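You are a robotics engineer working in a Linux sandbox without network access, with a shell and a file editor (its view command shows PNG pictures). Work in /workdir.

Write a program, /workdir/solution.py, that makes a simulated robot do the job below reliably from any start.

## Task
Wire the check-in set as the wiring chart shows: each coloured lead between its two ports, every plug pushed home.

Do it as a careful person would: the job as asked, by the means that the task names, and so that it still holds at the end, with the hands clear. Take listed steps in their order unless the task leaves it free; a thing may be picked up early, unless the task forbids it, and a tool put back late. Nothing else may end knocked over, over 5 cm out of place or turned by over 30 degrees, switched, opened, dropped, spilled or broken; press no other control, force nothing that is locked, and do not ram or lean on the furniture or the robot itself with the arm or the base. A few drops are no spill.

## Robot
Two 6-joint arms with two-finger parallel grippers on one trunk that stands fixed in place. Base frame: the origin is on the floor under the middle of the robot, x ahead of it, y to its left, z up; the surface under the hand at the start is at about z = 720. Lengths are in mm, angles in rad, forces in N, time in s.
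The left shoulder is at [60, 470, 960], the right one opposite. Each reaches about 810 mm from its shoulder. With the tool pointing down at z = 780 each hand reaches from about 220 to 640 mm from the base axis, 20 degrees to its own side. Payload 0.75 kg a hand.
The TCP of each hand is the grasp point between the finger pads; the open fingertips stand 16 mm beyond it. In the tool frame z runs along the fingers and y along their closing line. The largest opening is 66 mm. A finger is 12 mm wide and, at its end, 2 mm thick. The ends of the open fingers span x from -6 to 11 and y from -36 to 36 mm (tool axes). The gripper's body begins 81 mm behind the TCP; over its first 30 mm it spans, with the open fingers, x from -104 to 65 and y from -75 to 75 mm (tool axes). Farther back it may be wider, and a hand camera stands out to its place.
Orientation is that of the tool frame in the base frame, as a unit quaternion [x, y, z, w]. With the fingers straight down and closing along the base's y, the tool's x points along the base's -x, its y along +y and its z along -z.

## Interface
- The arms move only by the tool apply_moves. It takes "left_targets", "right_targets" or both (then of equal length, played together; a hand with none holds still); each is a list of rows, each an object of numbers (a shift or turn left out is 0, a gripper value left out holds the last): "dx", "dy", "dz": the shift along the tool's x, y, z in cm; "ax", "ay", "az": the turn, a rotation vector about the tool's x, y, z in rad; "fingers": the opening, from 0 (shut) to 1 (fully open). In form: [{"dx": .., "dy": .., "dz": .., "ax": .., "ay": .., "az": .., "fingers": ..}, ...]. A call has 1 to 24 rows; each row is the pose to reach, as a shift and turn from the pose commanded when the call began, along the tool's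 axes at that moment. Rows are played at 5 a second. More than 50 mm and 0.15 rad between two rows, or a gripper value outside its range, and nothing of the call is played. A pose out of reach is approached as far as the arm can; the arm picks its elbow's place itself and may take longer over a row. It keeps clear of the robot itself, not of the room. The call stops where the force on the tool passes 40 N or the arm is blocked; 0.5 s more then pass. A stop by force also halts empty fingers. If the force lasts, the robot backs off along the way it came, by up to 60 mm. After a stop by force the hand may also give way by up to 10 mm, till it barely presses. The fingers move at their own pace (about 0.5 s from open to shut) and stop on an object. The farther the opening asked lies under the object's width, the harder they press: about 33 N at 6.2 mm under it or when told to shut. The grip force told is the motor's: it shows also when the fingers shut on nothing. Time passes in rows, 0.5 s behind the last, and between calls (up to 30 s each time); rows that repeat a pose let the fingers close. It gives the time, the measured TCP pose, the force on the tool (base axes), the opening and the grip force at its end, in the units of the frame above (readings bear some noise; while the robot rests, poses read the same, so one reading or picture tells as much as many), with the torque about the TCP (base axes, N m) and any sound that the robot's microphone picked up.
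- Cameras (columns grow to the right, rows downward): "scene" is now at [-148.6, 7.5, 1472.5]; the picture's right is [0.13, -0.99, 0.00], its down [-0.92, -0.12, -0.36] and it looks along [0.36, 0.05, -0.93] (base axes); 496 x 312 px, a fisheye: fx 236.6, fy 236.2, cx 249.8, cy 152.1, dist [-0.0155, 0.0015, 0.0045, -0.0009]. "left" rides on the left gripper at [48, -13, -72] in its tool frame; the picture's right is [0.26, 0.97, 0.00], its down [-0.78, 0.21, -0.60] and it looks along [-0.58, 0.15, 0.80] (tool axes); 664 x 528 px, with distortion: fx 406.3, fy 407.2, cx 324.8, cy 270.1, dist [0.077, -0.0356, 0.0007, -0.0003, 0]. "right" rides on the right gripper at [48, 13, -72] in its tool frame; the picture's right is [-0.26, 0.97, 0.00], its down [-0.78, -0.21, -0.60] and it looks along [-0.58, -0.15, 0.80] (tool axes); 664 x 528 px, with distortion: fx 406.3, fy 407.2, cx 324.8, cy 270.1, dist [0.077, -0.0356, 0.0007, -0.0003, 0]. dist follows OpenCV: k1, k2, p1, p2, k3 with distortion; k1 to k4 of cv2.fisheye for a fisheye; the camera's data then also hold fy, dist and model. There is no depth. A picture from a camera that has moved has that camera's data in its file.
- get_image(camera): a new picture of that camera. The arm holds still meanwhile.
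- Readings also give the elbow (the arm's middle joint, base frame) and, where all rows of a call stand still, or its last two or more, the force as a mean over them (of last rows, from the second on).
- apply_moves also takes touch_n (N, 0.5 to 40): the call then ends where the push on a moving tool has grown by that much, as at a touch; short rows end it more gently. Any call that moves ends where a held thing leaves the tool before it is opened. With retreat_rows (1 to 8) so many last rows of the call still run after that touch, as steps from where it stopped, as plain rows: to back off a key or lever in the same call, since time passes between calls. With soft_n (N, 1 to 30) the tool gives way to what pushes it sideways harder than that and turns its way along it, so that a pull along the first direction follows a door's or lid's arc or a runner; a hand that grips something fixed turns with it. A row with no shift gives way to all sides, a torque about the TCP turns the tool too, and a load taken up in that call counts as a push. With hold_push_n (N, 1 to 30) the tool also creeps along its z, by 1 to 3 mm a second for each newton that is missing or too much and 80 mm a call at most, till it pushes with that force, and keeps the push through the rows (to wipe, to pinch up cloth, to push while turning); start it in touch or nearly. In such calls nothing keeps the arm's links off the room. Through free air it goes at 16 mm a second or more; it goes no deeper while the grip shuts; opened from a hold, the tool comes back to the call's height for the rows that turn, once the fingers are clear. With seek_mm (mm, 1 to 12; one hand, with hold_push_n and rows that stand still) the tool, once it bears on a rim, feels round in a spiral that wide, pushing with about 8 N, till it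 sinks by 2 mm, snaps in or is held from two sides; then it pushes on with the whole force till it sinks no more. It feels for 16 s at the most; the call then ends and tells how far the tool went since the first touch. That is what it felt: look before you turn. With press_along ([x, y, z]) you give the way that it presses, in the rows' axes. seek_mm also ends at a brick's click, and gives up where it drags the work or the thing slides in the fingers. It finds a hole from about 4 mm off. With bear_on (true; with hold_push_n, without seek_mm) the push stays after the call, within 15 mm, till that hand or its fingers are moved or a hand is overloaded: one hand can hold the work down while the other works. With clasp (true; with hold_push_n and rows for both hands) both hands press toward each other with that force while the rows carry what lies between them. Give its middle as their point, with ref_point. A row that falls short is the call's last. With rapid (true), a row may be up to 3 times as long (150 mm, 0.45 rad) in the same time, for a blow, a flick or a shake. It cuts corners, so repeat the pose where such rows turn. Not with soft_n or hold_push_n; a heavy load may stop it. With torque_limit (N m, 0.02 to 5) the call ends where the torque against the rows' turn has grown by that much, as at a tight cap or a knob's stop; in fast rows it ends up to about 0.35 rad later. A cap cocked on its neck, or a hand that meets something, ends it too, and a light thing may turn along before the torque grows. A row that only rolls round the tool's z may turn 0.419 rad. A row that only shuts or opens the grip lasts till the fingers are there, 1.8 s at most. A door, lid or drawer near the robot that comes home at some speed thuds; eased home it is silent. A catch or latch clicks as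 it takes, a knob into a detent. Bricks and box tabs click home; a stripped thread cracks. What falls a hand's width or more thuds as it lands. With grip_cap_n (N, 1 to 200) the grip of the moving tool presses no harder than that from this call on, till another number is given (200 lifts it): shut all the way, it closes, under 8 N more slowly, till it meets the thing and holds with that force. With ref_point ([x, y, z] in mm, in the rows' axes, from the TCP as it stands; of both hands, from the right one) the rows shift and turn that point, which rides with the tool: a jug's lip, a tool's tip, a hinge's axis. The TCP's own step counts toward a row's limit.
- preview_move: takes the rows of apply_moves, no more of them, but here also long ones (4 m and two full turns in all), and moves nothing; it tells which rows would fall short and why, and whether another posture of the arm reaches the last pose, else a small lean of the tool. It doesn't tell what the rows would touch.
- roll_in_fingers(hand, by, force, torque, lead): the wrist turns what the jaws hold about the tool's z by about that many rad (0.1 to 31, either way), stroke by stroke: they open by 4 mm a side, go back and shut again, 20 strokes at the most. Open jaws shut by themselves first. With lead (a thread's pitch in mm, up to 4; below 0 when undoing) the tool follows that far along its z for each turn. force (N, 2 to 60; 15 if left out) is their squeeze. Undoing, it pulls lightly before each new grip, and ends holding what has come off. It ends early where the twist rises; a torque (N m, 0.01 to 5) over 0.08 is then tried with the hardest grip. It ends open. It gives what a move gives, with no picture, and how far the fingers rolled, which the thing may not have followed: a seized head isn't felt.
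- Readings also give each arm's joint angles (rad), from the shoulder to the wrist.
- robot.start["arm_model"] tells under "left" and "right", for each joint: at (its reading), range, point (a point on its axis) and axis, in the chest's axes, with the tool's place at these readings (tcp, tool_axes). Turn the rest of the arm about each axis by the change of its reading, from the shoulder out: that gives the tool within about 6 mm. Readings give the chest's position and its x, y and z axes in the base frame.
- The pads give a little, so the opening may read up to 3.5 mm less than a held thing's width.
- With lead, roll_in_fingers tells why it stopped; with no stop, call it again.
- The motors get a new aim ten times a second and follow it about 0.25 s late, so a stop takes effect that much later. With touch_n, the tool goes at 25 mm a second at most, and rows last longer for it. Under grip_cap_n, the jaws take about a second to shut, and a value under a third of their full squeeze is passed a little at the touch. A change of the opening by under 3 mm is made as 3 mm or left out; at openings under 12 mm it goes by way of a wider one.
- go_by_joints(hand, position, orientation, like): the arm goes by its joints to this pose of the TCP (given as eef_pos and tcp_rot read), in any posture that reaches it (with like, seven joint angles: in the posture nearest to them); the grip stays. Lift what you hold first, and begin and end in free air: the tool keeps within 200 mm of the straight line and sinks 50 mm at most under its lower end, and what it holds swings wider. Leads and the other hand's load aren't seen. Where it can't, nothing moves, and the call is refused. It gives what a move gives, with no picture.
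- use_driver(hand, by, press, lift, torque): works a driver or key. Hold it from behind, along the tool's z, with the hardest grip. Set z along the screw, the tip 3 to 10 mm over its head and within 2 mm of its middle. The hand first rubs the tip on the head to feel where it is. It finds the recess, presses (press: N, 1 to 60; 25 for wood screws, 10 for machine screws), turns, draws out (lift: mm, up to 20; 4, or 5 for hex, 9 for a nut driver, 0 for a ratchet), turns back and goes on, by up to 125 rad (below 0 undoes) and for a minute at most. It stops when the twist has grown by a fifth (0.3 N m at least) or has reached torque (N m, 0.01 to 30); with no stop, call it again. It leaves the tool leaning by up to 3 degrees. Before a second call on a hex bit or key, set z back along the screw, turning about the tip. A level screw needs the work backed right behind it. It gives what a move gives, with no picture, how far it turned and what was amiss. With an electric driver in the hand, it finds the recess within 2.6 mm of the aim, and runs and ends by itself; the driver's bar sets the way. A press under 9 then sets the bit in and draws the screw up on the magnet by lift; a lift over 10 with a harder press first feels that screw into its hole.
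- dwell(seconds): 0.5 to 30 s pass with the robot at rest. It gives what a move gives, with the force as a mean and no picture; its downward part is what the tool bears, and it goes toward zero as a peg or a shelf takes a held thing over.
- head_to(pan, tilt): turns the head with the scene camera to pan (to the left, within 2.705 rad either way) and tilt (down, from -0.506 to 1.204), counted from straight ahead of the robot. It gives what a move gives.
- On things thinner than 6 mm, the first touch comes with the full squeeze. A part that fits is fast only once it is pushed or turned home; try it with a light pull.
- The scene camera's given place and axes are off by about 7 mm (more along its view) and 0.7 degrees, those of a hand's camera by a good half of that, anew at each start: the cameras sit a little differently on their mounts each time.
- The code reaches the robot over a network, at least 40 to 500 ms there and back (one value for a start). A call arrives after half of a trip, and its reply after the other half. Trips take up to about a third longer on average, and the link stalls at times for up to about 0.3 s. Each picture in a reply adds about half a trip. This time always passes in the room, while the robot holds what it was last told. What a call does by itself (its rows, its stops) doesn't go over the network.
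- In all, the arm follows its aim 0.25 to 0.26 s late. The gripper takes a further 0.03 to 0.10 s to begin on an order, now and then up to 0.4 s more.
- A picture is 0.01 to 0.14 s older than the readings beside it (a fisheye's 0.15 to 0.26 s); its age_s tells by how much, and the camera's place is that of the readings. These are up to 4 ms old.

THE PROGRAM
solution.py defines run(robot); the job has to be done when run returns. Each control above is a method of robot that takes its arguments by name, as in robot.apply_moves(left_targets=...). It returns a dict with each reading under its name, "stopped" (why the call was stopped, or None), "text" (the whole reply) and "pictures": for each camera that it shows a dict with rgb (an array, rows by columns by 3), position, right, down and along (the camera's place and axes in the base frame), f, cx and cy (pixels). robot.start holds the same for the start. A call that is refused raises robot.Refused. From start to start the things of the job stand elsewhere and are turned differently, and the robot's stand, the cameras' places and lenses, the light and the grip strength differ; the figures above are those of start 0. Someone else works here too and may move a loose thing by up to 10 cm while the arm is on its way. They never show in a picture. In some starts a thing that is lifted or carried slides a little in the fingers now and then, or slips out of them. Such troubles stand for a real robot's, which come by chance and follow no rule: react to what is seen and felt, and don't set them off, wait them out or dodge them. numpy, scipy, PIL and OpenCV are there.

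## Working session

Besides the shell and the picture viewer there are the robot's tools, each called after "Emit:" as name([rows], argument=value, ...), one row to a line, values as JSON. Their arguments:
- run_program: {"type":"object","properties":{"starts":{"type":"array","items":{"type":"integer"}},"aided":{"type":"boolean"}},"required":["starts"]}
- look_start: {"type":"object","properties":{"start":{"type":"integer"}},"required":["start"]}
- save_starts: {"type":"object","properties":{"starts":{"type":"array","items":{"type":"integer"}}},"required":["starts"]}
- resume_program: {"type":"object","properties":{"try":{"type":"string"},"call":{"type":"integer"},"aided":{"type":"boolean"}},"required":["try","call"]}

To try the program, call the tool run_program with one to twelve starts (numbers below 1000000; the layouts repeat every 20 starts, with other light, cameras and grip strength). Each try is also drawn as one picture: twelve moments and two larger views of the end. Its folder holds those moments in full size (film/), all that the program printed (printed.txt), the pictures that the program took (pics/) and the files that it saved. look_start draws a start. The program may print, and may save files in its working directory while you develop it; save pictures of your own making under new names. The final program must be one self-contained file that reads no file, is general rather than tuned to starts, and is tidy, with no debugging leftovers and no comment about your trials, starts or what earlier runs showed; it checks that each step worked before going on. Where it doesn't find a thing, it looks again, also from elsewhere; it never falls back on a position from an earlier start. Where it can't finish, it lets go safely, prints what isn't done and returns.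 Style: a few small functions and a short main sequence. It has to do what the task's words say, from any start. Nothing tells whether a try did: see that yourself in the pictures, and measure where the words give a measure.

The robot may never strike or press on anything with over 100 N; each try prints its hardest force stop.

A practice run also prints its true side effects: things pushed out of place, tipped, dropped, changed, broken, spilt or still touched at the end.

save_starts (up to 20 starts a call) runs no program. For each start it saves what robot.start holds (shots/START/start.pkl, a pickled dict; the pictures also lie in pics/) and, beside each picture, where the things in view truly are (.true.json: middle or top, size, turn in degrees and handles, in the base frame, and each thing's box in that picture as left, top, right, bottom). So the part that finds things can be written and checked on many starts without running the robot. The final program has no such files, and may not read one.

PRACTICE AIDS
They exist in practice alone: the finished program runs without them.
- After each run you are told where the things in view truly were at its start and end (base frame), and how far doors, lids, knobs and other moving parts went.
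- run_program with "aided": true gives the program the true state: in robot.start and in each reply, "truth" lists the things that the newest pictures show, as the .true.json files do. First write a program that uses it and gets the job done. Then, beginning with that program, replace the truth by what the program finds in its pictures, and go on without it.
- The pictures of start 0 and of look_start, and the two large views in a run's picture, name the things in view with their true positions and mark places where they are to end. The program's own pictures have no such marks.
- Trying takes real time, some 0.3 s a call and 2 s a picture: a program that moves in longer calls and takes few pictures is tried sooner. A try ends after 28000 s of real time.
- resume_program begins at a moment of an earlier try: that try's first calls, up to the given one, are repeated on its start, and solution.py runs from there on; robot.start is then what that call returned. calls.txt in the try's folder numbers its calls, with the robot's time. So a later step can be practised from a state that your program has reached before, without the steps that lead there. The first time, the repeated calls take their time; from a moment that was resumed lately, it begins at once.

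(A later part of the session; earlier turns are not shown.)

```bash
cd /workdir && cat src/d_models.py src/e_arm.py
```

```text
# ---------------------------------------------------------------- the fingers and the ports

FINGER = np.array([[-4.1, 0, -9], [-0.6, 0, 16], [10, 0, 16], [14.7, 11.5, -9]])  # outline, tool frame


def finger_points(points, opening, side):
    return (points + [0, opening / 2, 0]) * [1, side, 1]


def finger_edges(opening):
    outlines = finger_points(FINGER, opening, 1), finger_points(FINGER, opening, -1)[::-1]
    return np.concatenate([stroke(line[k + 1], line[k], count) for line in outlines
                           for k, count in enumerate((14, 8, 14))])


def finger_bodies(mount, opening):
    """Corners of both fingers in the camera's frame, first the one on the camera's side."""
    body = np.r_[FINGER[1:], [[-38, 11, -59], [-38, 150, -59], [-12, 62, -48], [22, 32, -48]]]
    near = np.sign(mount[1, 3])
    return [apply(inverse(mount), finger_points(body, opening, side)) for side in (near, -near)]


def frame_edges(y, width, height, bright_inside):
    corners = [(0, y + a * width / 2, PORT_Z + b * height / 2) for a, b in ((1, 1), (-1, 1), (-1, -1), (1, -1))]
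    corners = corners if bright_inside else corners[::-1]
    return np.concatenate([stroke(a, b, int(2 + np.linalg.norm(np.subtract(a, b)) / 4), 0.2)
                           for a, b in zip(corners, corners[1:] + corners[:1])])


def port_edges(name):
    port = PORTS[name]
    kind = port.kind
    if kind == DC:
        angle = np.linspace(0, 2 * np.pi, 12, endpoint=False)[:, None] + [0, 0.02]
        radius = (kind.nose_width + HOLE_PLAY) / 2
        hole = np.stack([0 * angle, port.y + radius * np.sin(angle), PORT_Z + radius * np.cos(angle)], axis=-1)
    else:
        hole = frame_edges(port.y, kind.nose_width + HOLE_PLAY, kind.nose_height + HOLE_PLAY, False)
    if name == "KEY WRITER":
        return hole
    return np.concatenate([hole, frame_edges(port.y, *BEZEL, True)])


PORT_EDGES = np.concatenate([port_edges(name) for name in PORTS])


def set_edges(camera_y):
    """Edge samples of the ports, and of those sides of the black boxes that stand out from the camera's place."""
    sides = [stroke(*[(2.7, y, 14.5), (2.7, y, top)][::-way], int(top / 2) - 5, 0)
             for y, way, top in BOX_SIDES if way * (y - camera_y) > 0]
    return np.concatenate([PORT_EDGES, *sides])


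def find_bezels(view):
    """Corners of the white four-sided plates with a dark hole in their middle."""
    white = cv2.GaussianBlur(view.rgb.min(axis=2), (0, 0), 0.7)
    plates = []
    for level in range(50, 240, 15):
        outlines, links = cv2.findContours((white > level).astype(np.uint8), cv2.RETR_CCOMP, cv2.CHAIN_APPROX_NONE)
        for hole, link in zip(outlines, links[0] if outlines else []):
            rim = outlines[link[3]]
            area = cv2.contourArea(rim) if link[3] >= 0 and len(hole) > 8 else 0
            if area < 300 or not 0.02 < cv2.contourArea(hole) / area < 0.3:
                continue
            hull = cv2.convexHull(rim)
            corners = cv2.approxPolyDP(hull, 0.04 * cv2.arcLength(hull, True), True)[:, 0]
            middle = hole[:, 0].mean(axis=0)
            if (len(corners) == 4 and area > 0.93 * cv2.contourArea(hull) and cv2.contourArea(corners) > 0.85 * area
                    and np.linalg.norm(middle - corners.mean(axis=0)) < 0.1 * area ** 0.5
                    and all(np.linalg.norm(middle - other.mean(axis=0)) > 6 for other in plates)):
                plates.append(corners.astype(float))
    return plates


# ---------------------------------------------------------------- the arms

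class Chain:
    """The joints of one arm, in the base frame, as its readings tell them."""

    def __init__(self, start, side):
        model = start["arm_model"][side]
        self.used = [k for k, (low, high) in enumerate(model["range"]) if high > low]
        self.zero, self.axes, self.points, self.limits = (
            np.array(model[key], float)[self.used] for key in ("at", "axis", "point", "range"))
        self.chest = pose(start["chest position"], Rotation.from_matrix(np.array(start["chest axes"]).T).as_rotvec())
        self.tool = pose(model["tcp"], Rotation.from_matrix(np.array(model["tool_axes"]).T).as_rotvec())

    def forward(self, angles):
        matrix = self.chest
        for axis, point, turn in zip(self.axes, self.points, angles - self.zero):
            joint = pose(turn=unit(axis) * turn)
            joint[:3, 3] = point - joint[:3, :3] @ point
            matrix = matrix @ joint
        return matrix @ self.tool

    def solve(self, target, angles):
        scale = np.r_[1, 1, 1, 200, 200, 200]
        for _ in range(30):
            miss, slopes = jacobian(lambda a: vector(inverse(target) @ self.forward(a)) * scale, angles)
            if np.linalg.norm(miss) < 0.01:
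                break
            step = np.linalg.solve(slopes.T @ slopes + np.eye(6), slopes.T @ miss)
            angles = angles - step / max(1, abs(step).max() / 0.3)
        return angles


def camera_pose(picture):
    axes = np.array([picture["right"], picture["down"], picture["along"]]).T
    return pose(picture["position"], Rotation.from_matrix(axes).as_rotvec())


class Tracker:
    """Where an arm's tool truly is in the set's frame. A Kalman filter, fed by pictures of the
    ports, holds the set's place (x, y, turn), six joint offsets and six local leftovers."""

    LOCAL = np.r_[[1.5] * 3, [0.005] * 3]

    def __init__(self, chain, mount):
        self.chain, self.mount = chain, mount
        self.state = np.r_[500.0, -70.0, np.zeros(13)]
        self.spread = np.diag(np.r_[60, 70, 0.04, 0.015, 0.008, 0.008, 0.04, 0.04, 0.04, self.LOCAL] ** 2)
        self.last = None

    def base(self, state):
        return pose((state[0], state[1], TABLE_Z), (0, 0, state[2]))

    def tool(self, angles, state=None):
        state = self.state if state is None else state
        return nudged(inverse(self.base(state)) @ self.chain.forward(angles + state[3:9]), state[9:])

    def angles_for(self, tool, angles):
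        target = self.base(self.state) @ tool @ inverse(pose(self.state[9:12], self.state[12:]))
        return self.chain.solve(target, angles + self.state[3:9]) - self.state[3:9]

    def expect(self, angles):
        """The camera's expected pose, its slopes by the state, and its spread."""
        if self.last is not None:
            keep = np.r_[np.ones(9), np.full(6, 0.96 * np.exp(-np.linalg.norm(angles - self.last) / 0.5))]
            self.state = self.state * keep
            self.spread = self.spread * np.outer(keep, keep) + np.diag(
                np.r_[np.full(9, 1e-8), (1 - keep[9:] ** 2) * self.LOCAL ** 2])
        self.last = angles
        camera = self.tool(angles) @ self.mount
        slopes = jacobian(lambda s: vector(inverse(camera) @ self.tool(angles, s) @ self.mount), self.state)[1]
        return camera, slopes, slopes @ self.spread @ slopes.T

    def update(self, view, angles):
        """Correct the state by the ports in view; tells how many edge samples agreed."""
        camera, slopes, prior = self.expect(angles)
        edges = set_edges(camera[1, 3])
        near = apply(inverse(camera), edges[:, 0])
        edges = edges[(near[:, 2] > 40) & (near[:, 2] < 420) & (sample(view.clear, view.project(near), 0) > 0)]
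        if len(edges) < 10:
            return 0
        field = view.rgb[..., :2].mean(axis=2)

        def place(step):
            return inverse(nudged(camera, step))

        sway = jacobian(lambda x: view.project(apply(place(x), edges[:, 0])).mean(axis=0), np.zeros(6))[1]
        reach = np.clip(3.5 * np.trace(sway @ prior @ sway.T) ** 0.5, 9, 36)
        shift = best_shift(view, field, apply(inverse(camera), edges), reach, 12)
        start = step_for_shift(view, place, edges[:, 0], shift, prior)
        fit = fit_edges(view, field, place, lambda _: edges, prior, (6, 4, 2), 6, start)
        if fit.matched.sum() < max(10, 0.45 * fit.seen.sum()):
            return 0
        gain = self.spread @ slopes.T @ inverse(prior)
        self.state = self.state + gain @ fit.step
        self.spread = self.spread - gain @ (prior - fit.spread) @ gain.T
        return fit.matched.sum()

    def acquire(self, view, angles):
        """Find the set anew: try each plate in view as each port, and keep the best reading."""
        camera, slopes, prior = self.expect(angles)
        field = view.rgb.min(axis=2)

        def place(step):
            return inverse(nudged(camera, step))

        tries = []
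        for corners in find_bezels(view):
            for port in PORTS.values():
                plate = np.array([(0, port.y + a * BEZEL[0] / 2, PORT_Z + b * BEZEL[1] / 2)
                                  for a in (1, -1) for b in (1, -1)])
                expected = view.project(apply(inverse(camera), plate))
                order = (unit(expected - expected.mean(axis=0)) @ unit(corners - corners.mean(axis=0)).T).argmax(axis=1)
                step = np.zeros(6)
                for _ in range(5):
                    miss, rate = jacobian(lambda x: (view.project(apply(place(x), plate)) - corners[order]).ravel(), step)
                    step = prior @ rate.T @ np.linalg.solve(rate @ prior @ rate.T + np.eye(8), rate @ step - miss)
                    step /= max(1, (step @ np.linalg.solve(prior, step)) ** 0.5 / 6)
                if step @ np.linalg.solve(prior, step) < 25:
                    fit = fit_edges(view, field, place, lambda _: PORT_EDGES, prior, (8, 8, 6, 4, 2), 6, step)
                    tries.append((2 * fit.matched.sum() - fit.seen.sum(), fit.step))
        tries.sort(key=lambda entry: -entry[0])
        if not tries or tries[0][0] < 50:
            return False
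        score, step = tries[0]
        if any(other > 0.8 * score for other, moved in tries if np.linalg.norm(moved[:3] - step[:3]) > 25):
            return False
        goal, origin = nudged(camera, step), self.state
        for _ in range(4):
            miss, rate = jacobian(lambda s: vector(inverse(goal) @ self.tool(angles, s) @ self.mount), self.state)
            self.state = origin + self.spread @ rate.T @ np.linalg.solve(
                rate @ self.spread @ rate.T, rate @ (self.state - origin) - miss)
        return self.update(view, angles) > 0
```

```bash
cd /workdir && cat src/f_plug.py
```

```text
# ---------------------------------------------------------------- the plugs
# A plug's frame lies in the middle of its body's front face, with x along the nose.

ROUNDING = 1.9
BOOT = (3.95, 2.75, 9.0)  # radius at the body, radius at the cord, length
TINTS = {"green": (-0.7, 1, -0.3), "orange": (1, -0.9, -0.3), "blue": (-0.7, -0.3, 1), "red": (1, -1.1, 0)}
LYING = (4, 4, 0.6, 0.02, 0.03, 0.15)  # how far a plug on the table may be off a guess
FLAGS = {"green": 1, "blue": 2, "orange": 4, "red": 4}  # bits of a colour map; orange and red look alike
ROOMY = 5.0  # mm between the fingers and other cords that are ample
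Plug = namedtuple("Plug", "colour kind pose quality")


def box_corners(low, high):
    return np.array([(x, y, z) for x in (low[0], high[0]) for y in (low[1], high[1]) for z in (low[2], high[2])])


def body_corners(kind, inset=0.0):
    half = np.array([0, kind.width, kind.height]) / 2
    return box_corners(-half - (kind.length, 0, 0) + inset, half - inset)


def boot_points(kind, extra=0.0):
    angle = np.linspace(0, 2 * np.pi, 10, endpoint=False)
    return np.array([(-kind.length - back, radius * np.cos(a), radius * np.sin(a))
                     for back, radius in ((0, BOOT[0]), (BOOT[2] + extra, BOOT[1])) for a in angle])


def plug_bodies(kind, in_camera, cord=8.0):
    """A plug's body, nose and boot with a piece of the cord, in the camera's frame."""
    half = np.array([0, kind.nose_width, kind.nose_height]) / 2
    nose = box_corners(-half, half + (kind.nose_length, 0, 0))
    return [apply(in_camera, part) for part in (body_corners(kind), nose, boot_points(kind, cord))]


def outline(kind, in_camera):
    """Edge samples round the plug's body and along its boot, as the camera sees them."""
    corners = apply(in_camera, body_corners(kind, ROUNDING))
    flat = (corners[:, :2] / corners[:, 2:]).astype(np.float32)
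    ring = corners[cv2.convexHull(flat, returnPoints=False)[:, 0]]
    strokes = []
    for a, b in zip(ring, np.roll(ring, -1, axis=0)):
        out = -ROUNDING * unit(np.cross(a, b))
        strokes.append(stroke(a + out, b + out, int(np.clip(np.linalg.norm(np.cross(b - a, unit(a))), 5, 14)), 0.05))
    body = np.concatenate(strokes)
    boot = apply(in_camera, boot_points(kind, 6) * [1, 1.3, 1.3])
    shade = cv2.convexHull((boot[:, :2] / boot[:, 2:]).astype(np.float32))
    strokes = [body[[cv2.pointPolygonTest(shade, tuple(p[:2] / p[2]), False) < 0 for p in body[:, 0]]]]
    root, end = apply(in_camera, [(-kind.length, 0, 0), (-kind.length - BOOT[2], 0, 0)])
    across = unit(np.cross(root, end))
    sides = np.concatenate([stroke(root - BOOT[0] * across, end - BOOT[1] * across, 6),
                            stroke(end + BOOT[1] * across, root + BOOT[0] * across, 6)])
    full = apply(in_camera, body_corners(kind))
    shade = cv2.convexHull((full[:, :2] / full[:, 2:]).astype(np.float32))
    strokes.append(sides[[cv2.pointPolygonTest(shade, tuple(p[:2] / p[2]), False) < 0 for p in sides[:, 0]]])
    return apply(inverse(in_camera), np.concatenate(strokes))


def tint(view, colour):
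    return view.rgb @ np.float32(TINTS[colour])


def fit_plug(view, colour, kind, in_camera, spread, reach):
    """Fit a plug's outline near a pose in the camera's frame; spread is how far it may be off."""
    field, prior = tint(view, colour), np.diag(np.square(spread))

    def place(step):
        return nudged(in_camera, step)

    edges = outline(kind, in_camera)
    shift = best_shift(view, field, apply(in_camera, edges), reach, 8)
    start = step_for_shift(view, place, edges[:, 0], shift, prior)
    return fit_edges(view, field, place, lambda matrix: outline(kind, matrix), prior, (10, 6, 4, 2), 3, start)


def closed(mask, size):
    return cv2.morphologyEx(mask, cv2.MORPH_CLOSE, np.ones((size, size)))


def grown(mask, size):
    return cv2.dilate(mask, np.ones((size, size)))


def pieces(mask, least):
    """The connected parts of a mask that have at least so many pixels."""
    _, labels, stats, _ = cv2.connectedComponentsWithStats(mask)
    return [labels == label for label in np.flatnonzero(stats[:, cv2.CC_STAT_AREA] >= least) if label]


class Table:
    """What one picture shows of the leads on the table in front of the board."""

    GRID = np.stack([*np.mgrid[-300:-2, -520:480], np.full((298, 1000), 6)], axis=-1).astype(float)

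    def __init__(self, view, camera):
        self.view, self.to_camera = view, inverse(camera)
        self.pixels = view.project(apply(self.to_camera, self.GRID)).astype(np.float32)
        shown = self.from_above(view.clear) > 0
        grey = np.median(self.from_above(view.rgb)[shown][::10], axis=0) if shown.sum() > 500 else np.ones(3)
        self.rgb = cv2.GaussianBlur(view.rgb, (0, 0), 1.0) * np.float32(grey.mean() / grey)
        red, green, blue = np.moveaxis(self.rgb / (self.rgb.max(axis=2, keepdims=True) + 40), 2, 0)
        blue_box = view.cover([apply(self.to_camera, box_corners(*BLUE_BOX))], 2)
        self.masks = {"green": view.clear * (green - red - 2 * np.maximum(blue - green, 0) > 0.12),
                      "blue": view.clear * (blue - np.maximum(red, green) > 0.2) * (1 - blue_box),
                      "orange": view.clear * (red - green - abs(green - blue) > 0.075)}
        self.leads = sum(FLAGS[colour] * mask for colour, mask in self.masks.items())

    def from_above(self, image):
        return cv2.remap(image, self.pixels, None, cv2.INTER_NEAREST)

    def shade(self, colour, pixels):
        """The true colour of some pixels of a mask; only their hue tells red from orange."""
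        if colour != "orange" or not len(pixels):
            return colour
        hue, saturation, _ = cv2.cvtColor(pixels[None], cv2.COLOR_RGB2HSV)[0].T
        return "red" if np.median((hue[saturation >= np.median(saturation)] + 60) % 360) < 64.5 else colour

    def crossings(self):
        """The colours of the upper and the lower cord wherever two cross: the lower one shows in two pieces."""
        masks = {colour: self.from_above(mask) for colour, mask in self.masks.items()}
        rgb, shown = self.from_above(self.rgb), self.from_above(self.view.clear)
        for pair in combinations(masks, 2):
            for zone in pieces(grown(grown(masks[pair[0]], 4) * grown(masks[pair[1]], 4), 13), 1):
                parts = {self.shade(colour, rgb[zone & (masks[colour] > 0)]): len(pieces(masks[colour] * zone, 8))
                         for colour in pair}
                if shown[zone].all() and sorted(parts.values()) == [1, 2]:
                    yield tuple(sorted(parts, key=parts.get))

    def plugs(self, ports):
        """The plugs in full view that belong in any of these ports."""
        found = []
        for colour, mask in self.masks.items():
            filled = closed(self.from_above(mask), 9) * closed(np.sign(self.from_above(self.leads)), 3)
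            thick = cv2.distanceTransform(filled, cv2.DIST_L2, 5)
            for _ in range(12):
                _, radius, _, (column, row) = cv2.minMaxLoc(thick)
                if radius < 4.8:
                    break
                cv2.circle(thick, (column, row), 16, 0, -1)
                found += self.plugs_at(colour, self.GRID[row, column], ports)
        return distinct(plug for plug in found if plug.quality > 0.5)

    def rough_pose(self, colour, spot):
        """The pose near this spot at which a plug's outline best follows the colour's mask."""
        kind, tries = LAN if colour == "blue" else USB_A, []
        scale = self.view.lens[0, 0] / apply(self.to_camera, spot)[2]
        grid = scale * np.mgrid[-8:9, -8:9].reshape(2, -1).T
        for yaw in np.arange(-12, 12) * np.pi / 12:
            guess = self.to_camera @ pose((*spot[:2], kind.height / 2), (0, 0, yaw)) @ pose((kind.length / 2, 0, 0))
            pixels, normals = self.view.normals(apply(guess, outline(kind, guess)))
            inside, outside = (sample(self.masks[colour], pixels + grid[:, None] + way * scale * normals, 0)
                               for way in (2.2, -2.0))
            score = (inside > outside).mean(axis=1)
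            tries.append((score.max(), grid[score.argmax()], guess))
        _, shift, guess = max(tries, key=lambda entry: entry[0])
        return nudged(guess, step_for_shift(self.view, lambda step: nudged(guess, step), [(-kind.length / 2, 0, 0)],
                                            shift, np.diag([99.0, 99, 0, 0, 0, 0])))

    def plugs_at(self, colour, spot, ports):
        """A fit at this spot for each kind of plug that it may be."""
        guess, plugs = self.rough_pose(colour, spot), []
        colour = self.shade(colour, self.rgb[self.view.cover([apply(guess, body_corners(DC, 2))], 0) > 0])
        kinds = {PORTS[port].kind for port in ports if LEADS[port] == colour}
        for kind, back in product(kinds, (0, 7)):  # a shiny nose may look like a part of the body
            start = guess @ pose((-back, 0, 0))
            fit = fit_plug(self.view, colour, kind, start, LYING, 3)
            in_camera = nudged(start, fit.step)
            corners = np.concatenate(plug_bodies(kind, in_camera, 2))
            if sample(self.view.clear, self.view.project(corners), 0).all():
                plugs.append(Plug(colour, kind, inverse(self.to_camera) @ in_camera, fit.matched.mean()))
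        return plugs


def distinct(plugs):
    """The best fit of each plug."""
    kept = []
    for plug in sorted(plugs, key=lambda plug: -plug.quality):
        if all(np.linalg.norm(middle(plug) - middle(other)) > (24 if other.colour == plug.colour else 12) for other in kept):
            kept.append(plug)
    return kept


def middle(plug):
    return apply(plug.pose, (-plug.kind.length / 2, 0, 0))


def footing(plug):
    """A level frame on the table under a plug's face."""
    return pose((*plug.pose[:2, 3], 0), (0, 0, np.arctan2(plug.pose[1, 0], plug.pose[0, 0])))


def cords_round(sights):
    """Points near a plug, in its footing, that every picture shows in one and the same lead's colour.
    Each sight is a table and the plug as seen there."""
    cells = np.mgrid[-70:50:2, -46:47:2, 2:46:2].reshape(3, -1).T
    flags, witnesses = np.full(len(cells), 255, np.uint8), 0
    for table, plug in sights:
        view, in_camera = table.view, table.to_camera @ plug.pose
        scale = int(view.lens[0, 0] / in_camera[2, 3]) + 1
        own = view.cover(plug_bodies(plug.kind, in_camera, 30), 2 * scale)
        others = table.leads & ~(own * FLAGS[plug.colour])
        others = sum(grown(cv2.medianBlur(others & flag, 7), scale) for flag in set(FLAGS.values()))
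        pixels = view.project(apply(table.to_camera @ footing(plug), cells))
        known = sample(view.clear * ((own == 0) | (others > 0)), pixels, 0) > 0
        flags[known] &= sample(others, pixels, 0)[known]
        witnesses = witnesses + known
    return cells[(flags > 0) & (witnesses >= min(2, len(sights)))]


Landing = namedtuple("Landing", "along across height opening")


def landings(kind):
    """Where the fingertips may come down, measured from the grasp, each with its drawback in mm of room:
    astride the plug, astride its cord, shut before its nose, or shut just above it."""
    for along, play in product(range(-16, 37, 4), (16, 9)):
        yield Landing(along, 0, 0, kind.width + play), 0.05 * abs(along) + 0.7 * (along < 0) + 0.8 * (play < 16)
    for along in range(-42, -23, 6):
        yield Landing(along, 0, 0, 14), 3.2
    for across in range(-24, 25, 6):
        yield Landing(kind.length + kind.nose_length + 3, across, 0, 0), 2.4 + 0.03 * abs(across)
    for along, across in product((-12, -6, 0, 6), range(-12, 13, 4)):
        yield Landing(along, across, kind.height + 1, 0), 3.6 + 0.03 * np.hypot(along, across)


def gap(cords, kind, landing, slide=0.0):
    """How far these cords keep from the fingertips and the space between them, which slide so far back."""
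    middle_x = 15.5 - kind.length + landing.along - slide / 2
    gaps = abs(cords[:, :2] - (middle_x, landing.across)) - (6 + abs(slide) / 2, landing.opening / 2 + 2)
    return np.linalg.norm(np.maximum(gaps, 0), axis=1).min(initial=ROOMY)


def room(cords, kind, landing):
    """How far the cords keep from the fingertips on their way down, and then along the table to the grasp."""
    heights, opened = cords[:, 2], Landing(landing.along, 0, 0, kind.width + 6)
    return min(gap(cords[heights > landing.height - 3], kind, landing),
               gap(cords[heights < landing.height + 5], kind, opened, landing.along))
```

```bash
cd /workdir && cat src/g_hand.py src/i_job.py
```

```text
class Arm:
    """One arm with its camera. The joints stick: each trails its aim by a lag that depends on
    the way it last moved, so the aims are led by these lags, which are learnt on the way."""

    def __init__(self, robot, side):
        self.robot, self.side = robot, side
        self.chain = Chain(robot.start, side)
        self.snapped = False
        self.read(robot.start)
        self.aim = self.angles.copy()
        self.lag = np.r_[np.zeros(6), STICKING]  # each joint's lag: its middle, and the part that the way adds
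        self.lag_spread = np.diag(np.r_[np.full(6, 0.01), 0.25 * STICKING] ** 2)
        given = inverse(self.chain.forward(self.angles)) @ camera_pose(robot.start["pictures"][side])
        self.tracker = Tracker(self.chain, given)

    def read(self, reply):
        angles = np.array(reply[f"{self.side}_joint angles"], float)[self.chain.used]
        place, slopes = jacobian(lambda a: self.chain.forward(a)[:3, 3], angles)
        self.angles = angles + np.linalg.pinv(slopes) @ (reply[f"{self.side}_eef_pos"] - place)
        self.opening = reply[f"{self.side}_width"]
        self.stopped = bool(reply.get("stopped")) or "out of reach" in reply["text"]
        self.listen(reply)

    def listen(self, reply):
        self.snapped |= any(line.startswith("heard:") and "snap" in line for line in reply["text"].splitlines())

    @property
    def tool(self):
        return self.tracker.tool(self.angles)

    @property
    def camera(self):
        return self.tool @ self.tracker.mount

    def play(self, aims, opening=None, rapid=False):
        """Send joint aims as rows, with rows between where they lie far apart; tells whether all were played."""
        *limit, swing = np.array([42, 0.13, 0.25]) * (3 if rapid else 1)  # mm and rad of the tool, rad of a joint
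        queue = [self.aim]
        for aim in aims:
            step = vector(inverse(self.chain.forward(queue[-1])) @ self.chain.forward(aim))
            count = int(max(*np.linalg.norm(step.reshape(2, 3), axis=1) / limit, abs(aim - queue[-1]).max() / swing)) + 1
            queue += list(np.linspace(queue[-1], aim, count + 1)[1:])
        for first in range(1, len(queue), 24):
            origin, rows = inverse(self.chain.forward(self.aim)), []
            for aim in queue[first:first + 24]:
                step = vector(origin @ self.chain.forward(aim)) * [0.1, 0.1, 0.1, 1, 1, 1]
                rows.append(dict(zip(("dx", "dy", "dz", "ax", "ay", "az"), step.tolist())))
                if opening is not None:
                    rows[-1]["fingers"] = min(1.0, opening / 66)
            self.read(self.robot.apply_moves(**{f"{self.side}_targets": rows}, rapid=rapid))
            self.aim = aim
            if self.stopped:
                self.aim = self.angles.copy()
                self.lag_spread[:6, :6] += 0.008 ** 2 * np.eye(6)
                return False
        self.aim = self.chain.solve(self.chain.forward(self.aim), self.angles)
        return True

    def lead(self, path):
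        """Aims that draw the joints along a path of angles, and the way each joint moves last."""
        aims, aim, at, way = [], self.aim, self.angles, np.zeros(6)
        middle, half = self.lag[:6], self.lag[6:]
        for angles in path:
            moves = abs(angles - at) > 0.0008
            way = np.where(moves, np.sign(angles - at), way)
            at = np.where(moves, angles, at)
            aim = np.where(moves, at + middle + way * half, np.clip(aim, at + middle - half, at + middle + half))
            aims.append(aim)
        return aims, way

    def learn_lag(self, before, way):
        way = way * (abs(self.angles - before) > 0.001)
        travel = np.linalg.norm(self.angles - before)
        self.lag_spread += np.diag(np.r_[np.full(6, 0.0003 + 0.008 * travel), (0.01 + 0.1 * travel) * STICKING] ** 2)
        slopes = jacobian(lambda a: self.chain.forward(a)[:3, 3], self.angles)[1]
        jitter = 0.004 * np.r_[-np.linalg.solve(slopes[:, :3], slopes[:, 3:]), np.eye(3)]  # turns about the TCP
        noise = np.diag(np.where(way, 0.001, 0.7 * STICKING) ** 2) + jitter @ jitter.T
        model = np.c_[np.eye(6), np.diag(way)]
        gain = self.lag_spread @ model.T @ inverse(model @ self.lag_spread @ model.T + noise)
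        self.lag += gain @ (self.aim - self.angles - model @ self.lag)
        self.lag[6:] = np.clip(self.lag[6:], 0.4 * STICKING, 1.8 * STICKING)
        self.lag_spread -= gain @ model @ self.lag_spread

    def path(self, goals, pace):
        """Joint angles along straight lines through the goals."""
        path, tool = [self.angles], self.tool
        for goal in goals:
            step = vector(inverse(tool) @ goal)
            count = int(max(np.linalg.norm(step[:3]) / pace, np.linalg.norm(step[3:]) / 0.08)) + 1
            for k in range(count):
                path.append(self.tracker.angles_for(nudged(tool, step * (k + 1) / count), path[-1]))
            tool = goal
        return path[1:]

    def move(self, *goals, opening=None, pace=25, free=True):
        before = self.angles
        path = self.path(goals, pace)
        if not self.reaches(goals[-1], path[-1]):
            return False
        aims, way = self.lead(path)
        done = self.play(aims + aims[-1:], opening)
        if done and free and abs(self.aim - self.angles).max() < 0.06:
            self.learn_lag(before, way)
        return done

    def settle(self, goal, within, rounds):
        """Correct the tool's place until the readings are at the goal."""
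        for _ in range(rounds):
            if np.linalg.norm(self.tool[:3, 3] - goal[:3, 3]) < within or not self.move(goal):
                break

    def reaches(self, tool, angles):
        low, high = self.chain.limits.T
        return all((low < angles) & (angles < high)) and abs(vector(inverse(tool) @ self.tracker.tool(angles))).max() < 0.5

    def ease(self, tool):
        """How far, in rad, the joints keep from the shoulder's limit and from singular postures at a pose."""
        angles = self.tracker.angles_for(tool, self.chain.zero)
        if not self.reaches(tool, angles):
            return -1.0
        return min(self.chain.limits[1, 1] - 0.03 - angles[1], angles[2] - 0.42, 1.9 - abs(angles[3]), angles[4] - 0.16)

    def go(self, position, pitch=0.0, **options):
        """Move to a place in the base frame."""
        return self.move(inverse(self.tracker.base(self.tracker.state)) @ hand_pose(position, 0, pitch), **options)

    def park(self):
        self.go((340, 380 if self.side == "left" else -380, 1000), opening=66, pace=40)

    def grip(self, opening):
        return any(self.play([self.aim] * 4, opening) for _ in range(3))

    def picture(self):
        reply = self.robot.get_image(camera=self.side)
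        self.listen(reply)
        return View(reply["pictures"][self.side])

    def fingers(self):
        return finger_bodies(self.tracker.mount, self.opening)

    def calibrate(self):
        """Find the camera's true pose on the tool from the outline of the open fingers."""
        view = self.picture()
        field, edges, given = view.rgb.max(axis=2), finger_edges(self.opening), self.tracker.mount
        prior = np.diag(np.r_[4, 4, 7, [0.004] * 3] ** 2)

        def place(step):
            return inverse(nudged(given, step))

        shift = best_shift(view, field, apply(inverse(given), edges), 45, 6)
        start = step_for_shift(view, place, edges[:, 0], shift, prior)
        fit = fit_edges(view, field, place, lambda _: edges, prior, (25, 16, 8, 4, 2), 4, start)
        if fit.matched.mean() > 0.6:
            self.tracker.mount = nudged(given, fit.step)
        return fit.matched.mean() > 0.6


# ---------------------------------------------------------------- the job

PITCHES = np.radians([30, 25, 35, 20, 16])  # how far the hand may lean back over a plug that it pushes
UPRIGHT = np.radians([8, 0])  # leans that only serve to move a plug on the table
VIEWS = ((-170, 120, 10), (-205, 180, -10), (-130, 120, -5))  # x, z and lean of the hand in a search
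Way = namedtuple("Way", "direct merit arm pitch")
Step = namedtuple("Step", "cost plug port arm pitch direct")


def find_set(arm):
    """Calibrate an arm's camera, and find the ports with it."""
    y = 50 if arm.side == "left" else -120
    for shift, height, pitch in ((0, 0, 0), (50, 30, 0.2), (-50, -20, -0.2), (100, 0, 0.1)):
        arm.go((340, y + shift, 830 + height), pitch, opening=66)
        if arm.calibrate():
            break
    for shift, height, pitch in ((0, 0, 0.35), (60, 30, 0.25), (-60, -20, 0.45), (120, 20, 0.35), (-120, 20, 0.35)):
        arm.go((330, y + shift, 860 + height), pitch)
        if arm.tracker.acquire(arm.picture().without(arm.fingers()), arm.angles):
            return True
    return False


def threat(plug, port):
    """How near the lead from a port will hang to a lying plug: from 0 to 1, which is right over it."""
    y, far = (PORTS[name].y for name in (port, mate(port)))
    angle = np.linspace(0, 1.57, 40)
    course = np.c_[-150 * np.sin(angle) - 30, (y + far + (y - far) * np.cos(angle) ** 0.6) / 2]
    return max(0.0, 1 - np.linalg.norm(course - middle(plug)[:2], axis=1).min() / 40)


def mate(port):
    return next(other for other in CHART[LEADS[port]] if other != port)


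class Job:
    def __init__(self, robot):
        self.arms = Arm(robot, "left"), Arm(robot, "right")
        self.active = None
        self.seated, self.tries, self.over = set(), Counter(), Counter()
        self.plugs, self.taken = [], np.zeros(Table.GRID.shape[:2], np.uint8)
        for arm in self.arms:
            arm.park()

    def use(self, arm):
        """Give an arm the room in front of the set."""
        if self.active not in (None, arm):
            self.active.park()
        self.active = arm
        return arm

    def arm_for(self, tool):
        return self.use(max(self.arms, key=lambda arm: min(arm.ease(tool), 0.05) + 0.03 * (arm is self.active)))

    def open_ports(self):
        return [port for port in LEADS if port not in self.seated]

    def search(self):
        """Find the loose plugs, and which lead lies over which. Where some are missing, look again from elsewhere."""
        ports, found = self.open_ports(), []
        self.taken[:] = 0
        sway = 37 * sum(self.tries.values()) % 60 - 30
        for round_, (x, z, lean) in enumerate(VIEWS):
            places = [y for y in np.arange(-380, 300, 110) + sway + 45 * round_
                      if y < 320 and (round_ or any(abs(y - PORTS[port].y) < 140 for port in ports))]
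            for y in places[::-1] if self.active is self.arms[0] else places:
                tool = hand_pose((x, y, z), 0, np.radians(lean))
                arm = self.arm_for(tool)
                arm.move(tool, opening=66, pace=35)
                table = look_at_table(arm, self.seated)
                self.taken |= table.from_above(table.leads)
                self.over.update(table.crossings())
                found += table.plugs(ports)
            self.plugs = distinct(found)
            if len(self.pairs()) == len(ports) and (round_ or self.tries):
                break

    def pairs(self):
        """The loose plugs, each with the port that it goes to."""
        pairs = []
        for colour, kind in {plug[:2] for plug in self.plugs}:
            ports = [port for port in self.open_ports() if (LEADS[port], PORTS[port].kind) == (colour, kind)]
            plugs = [plug for plug in self.plugs if plug[:2] == (colour, kind)][:len(ports)]
            ways = [[(middle(plug)[1] - PORTS[port].y) ** 2 for port in ports] for plug in plugs]
            pairs += [(plugs[a], ports[b]) for a, b in zip(*linear_sum_assignment(ways))]
        return pairs

    def hurdles(self, plug, port):
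        """How many loose plugs lie on a plug's way whose cords it would get wound round: its lead's
        other one, and those of leads that lie on top of it."""
        low, high = sorted((middle(plug)[1], PORTS[port].y))
        return sum(other.colour == plug.colour or self.over[other.colour, plug.colour] > self.over[plug.colour, other.colour]
                   for other in self.plugs if other is not plug and low < middle(other)[1] < high)

    def ways(self, plug, port):
        """Each arm and lean with which a plug can be taken, the best first: those that also reach the port."""
        ways = []
        for arm, pitch in product(self.arms, np.r_[PITCHES, UPRIGHT]):
            grasp = grasp_pose(plug, pitch)
            ease = arm.ease(grasp) if clear_of_boxes(grasp) else -1
            if ease > 0:
                at_port = arm.ease(port_pose(port) @ inverse(plug.pose) @ grasp) if pitch in PITCHES else -1
                merit = min(ease, 0.15) + np.clip(at_port, 0, 0.15) - abs(pitch - PITCHES[0]) / 6
                ways.append(Way(at_port > 0, merit, arm, pitch))
        return sorted(ways, key=lambda way: way[:2], reverse=True)

    def steps(self, plug, port):
        """What can be done with a plug: put it into its port, or else lay it in a better place. Those steps
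        are cheapest that tangle nothing, that hang no cord over a loose plug, and that finish a lead."""
        covers = sum(threat(other, port) for other in self.plugs if other is not plug)
        at_risk = max((threat(plug, other) for other in self.open_ports() if other != port), default=0)
        cost = 200 * self.hurdles(plug, port) + 25 * self.tries[port] - 25 * at_risk - 35 * (mate(port) in self.seated)
        for direct, _, arm, pitch in self.ways(plug, port)[:1]:
            yield Step(cost + (100 * covers if direct else 50 * covers + 15), plug, port, arm, pitch, direct)
            if not self.tries[port]:
                yield Step(cost + 180 - 100 * at_risk, plug, port, arm, pitch, False)

    def free_spot(self, hold, plug, port):
        """A place on the table away from the leads, from which a plug can be taken straight to its port."""
        taken, corner = np.sign(self.taken), Table.GRID[0, 0, :2]
        ends = apply(plug.pose, [(0, 0, 0), (-90, 0, 0)])[:, :2] - corner
        cv2.line(taken, *np.int32(ends[:, ::-1]).tolist(), 0, 28)
        free, spots = cv2.distanceTransform(1 - taken, cv2.DIST_L2, 5), []
        for x, y, yaw in product(range(-105, -40, 15), range(-110, 111, 10), (0, -0.4, 0.4)):
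            laid = plug._replace(pose=pose((x, PORTS[port].y + y, plug.kind.height / 2), (0, 0, yaw)))
            row, column = np.int32(middle(laid)[:2] - corner)
            space = min(free[row - 15:row + 15, column].min(), 25)
            at_risk = max(threat(laid, other) for other in LEADS if other != port)
            spots.append((0.15 * abs(y) - 0.1 * x + 10 * abs(yaw) - space + 40 * at_risk, laid))
        for _, laid in sorted(spots, key=lambda entry: entry[0]):
            tool = hold.tool_for(laid.pose)
            if clear_of_boxes(tool) and hold.arm.ease(tool) > 0 and any(way.direct for way in self.ways(laid, port)):
                return laid.pose
        return plug.pose

    def review(self, arm, port, snapped):
        """Look whether a port's plug is home. If it hangs part way out, take it anew and push."""
        self.seated.discard(port)
        for _ in range(3):
            plug = look_at_port(arm, port, self.seated)
            if plug is None:
                return
            if plug.pose[0, 3] > (-3.2 if snapped else -1.2):
                self.seated.add(port)
                return
            pitch = max(PITCHES, key=lambda lean: min(arm.ease(grasp_pose(plug, lean)), 0.03))
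            hold = take_in_port(arm, plug, port, pitch, self.seated)
            snapped |= bool(hold) and hold.push_home()

    def review_all(self, ports):
        for port in sorted(ports, key=lambda port: PORTS[port].y, reverse=self.active is self.arms[0]):
            self.review(self.arm_for(before_port(port)), port, port in self.seated)

    def advance(self):
        """Seat one more plug, or make way for one."""
        self.search()
        steps = [step for pair in self.pairs() for step in self.steps(*pair)]
        if not steps:
            self.tries[None] += 3
            self.review_all(self.open_ports())
            return
        _, plug, port, arm, pitch, direct = min(steps, key=lambda step: step.cost)
        self.tries[port] += 1
        hold = pick_up(self.use(arm), plug, pitch, self.seated)
        if hold and direct and hold.insert(port):
            self.review(arm, port, hold.push_home())
        elif hold:
            hold.put_down(self.free_spot(hold, plug, port))


def run(robot):
    job = Job(robot)
    try:
        if all(find_set(job.use(arm)) for arm in job.arms):
            while job.open_ports() and sum(job.tries.values()) < 30:
                job.advance()
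                if not job.open_ports():
                    job.review_all(LEADS)
    except robot.Refused as refusal:
        print(f"Stopped, as a move was refused: {refusal}")
        let_go(job.active, USB_A)
    job.use(None)
    print(f"Not plugged in: {', '.join(job.open_ports())}" if job.open_ports() else "All leads are plugged in.")
```

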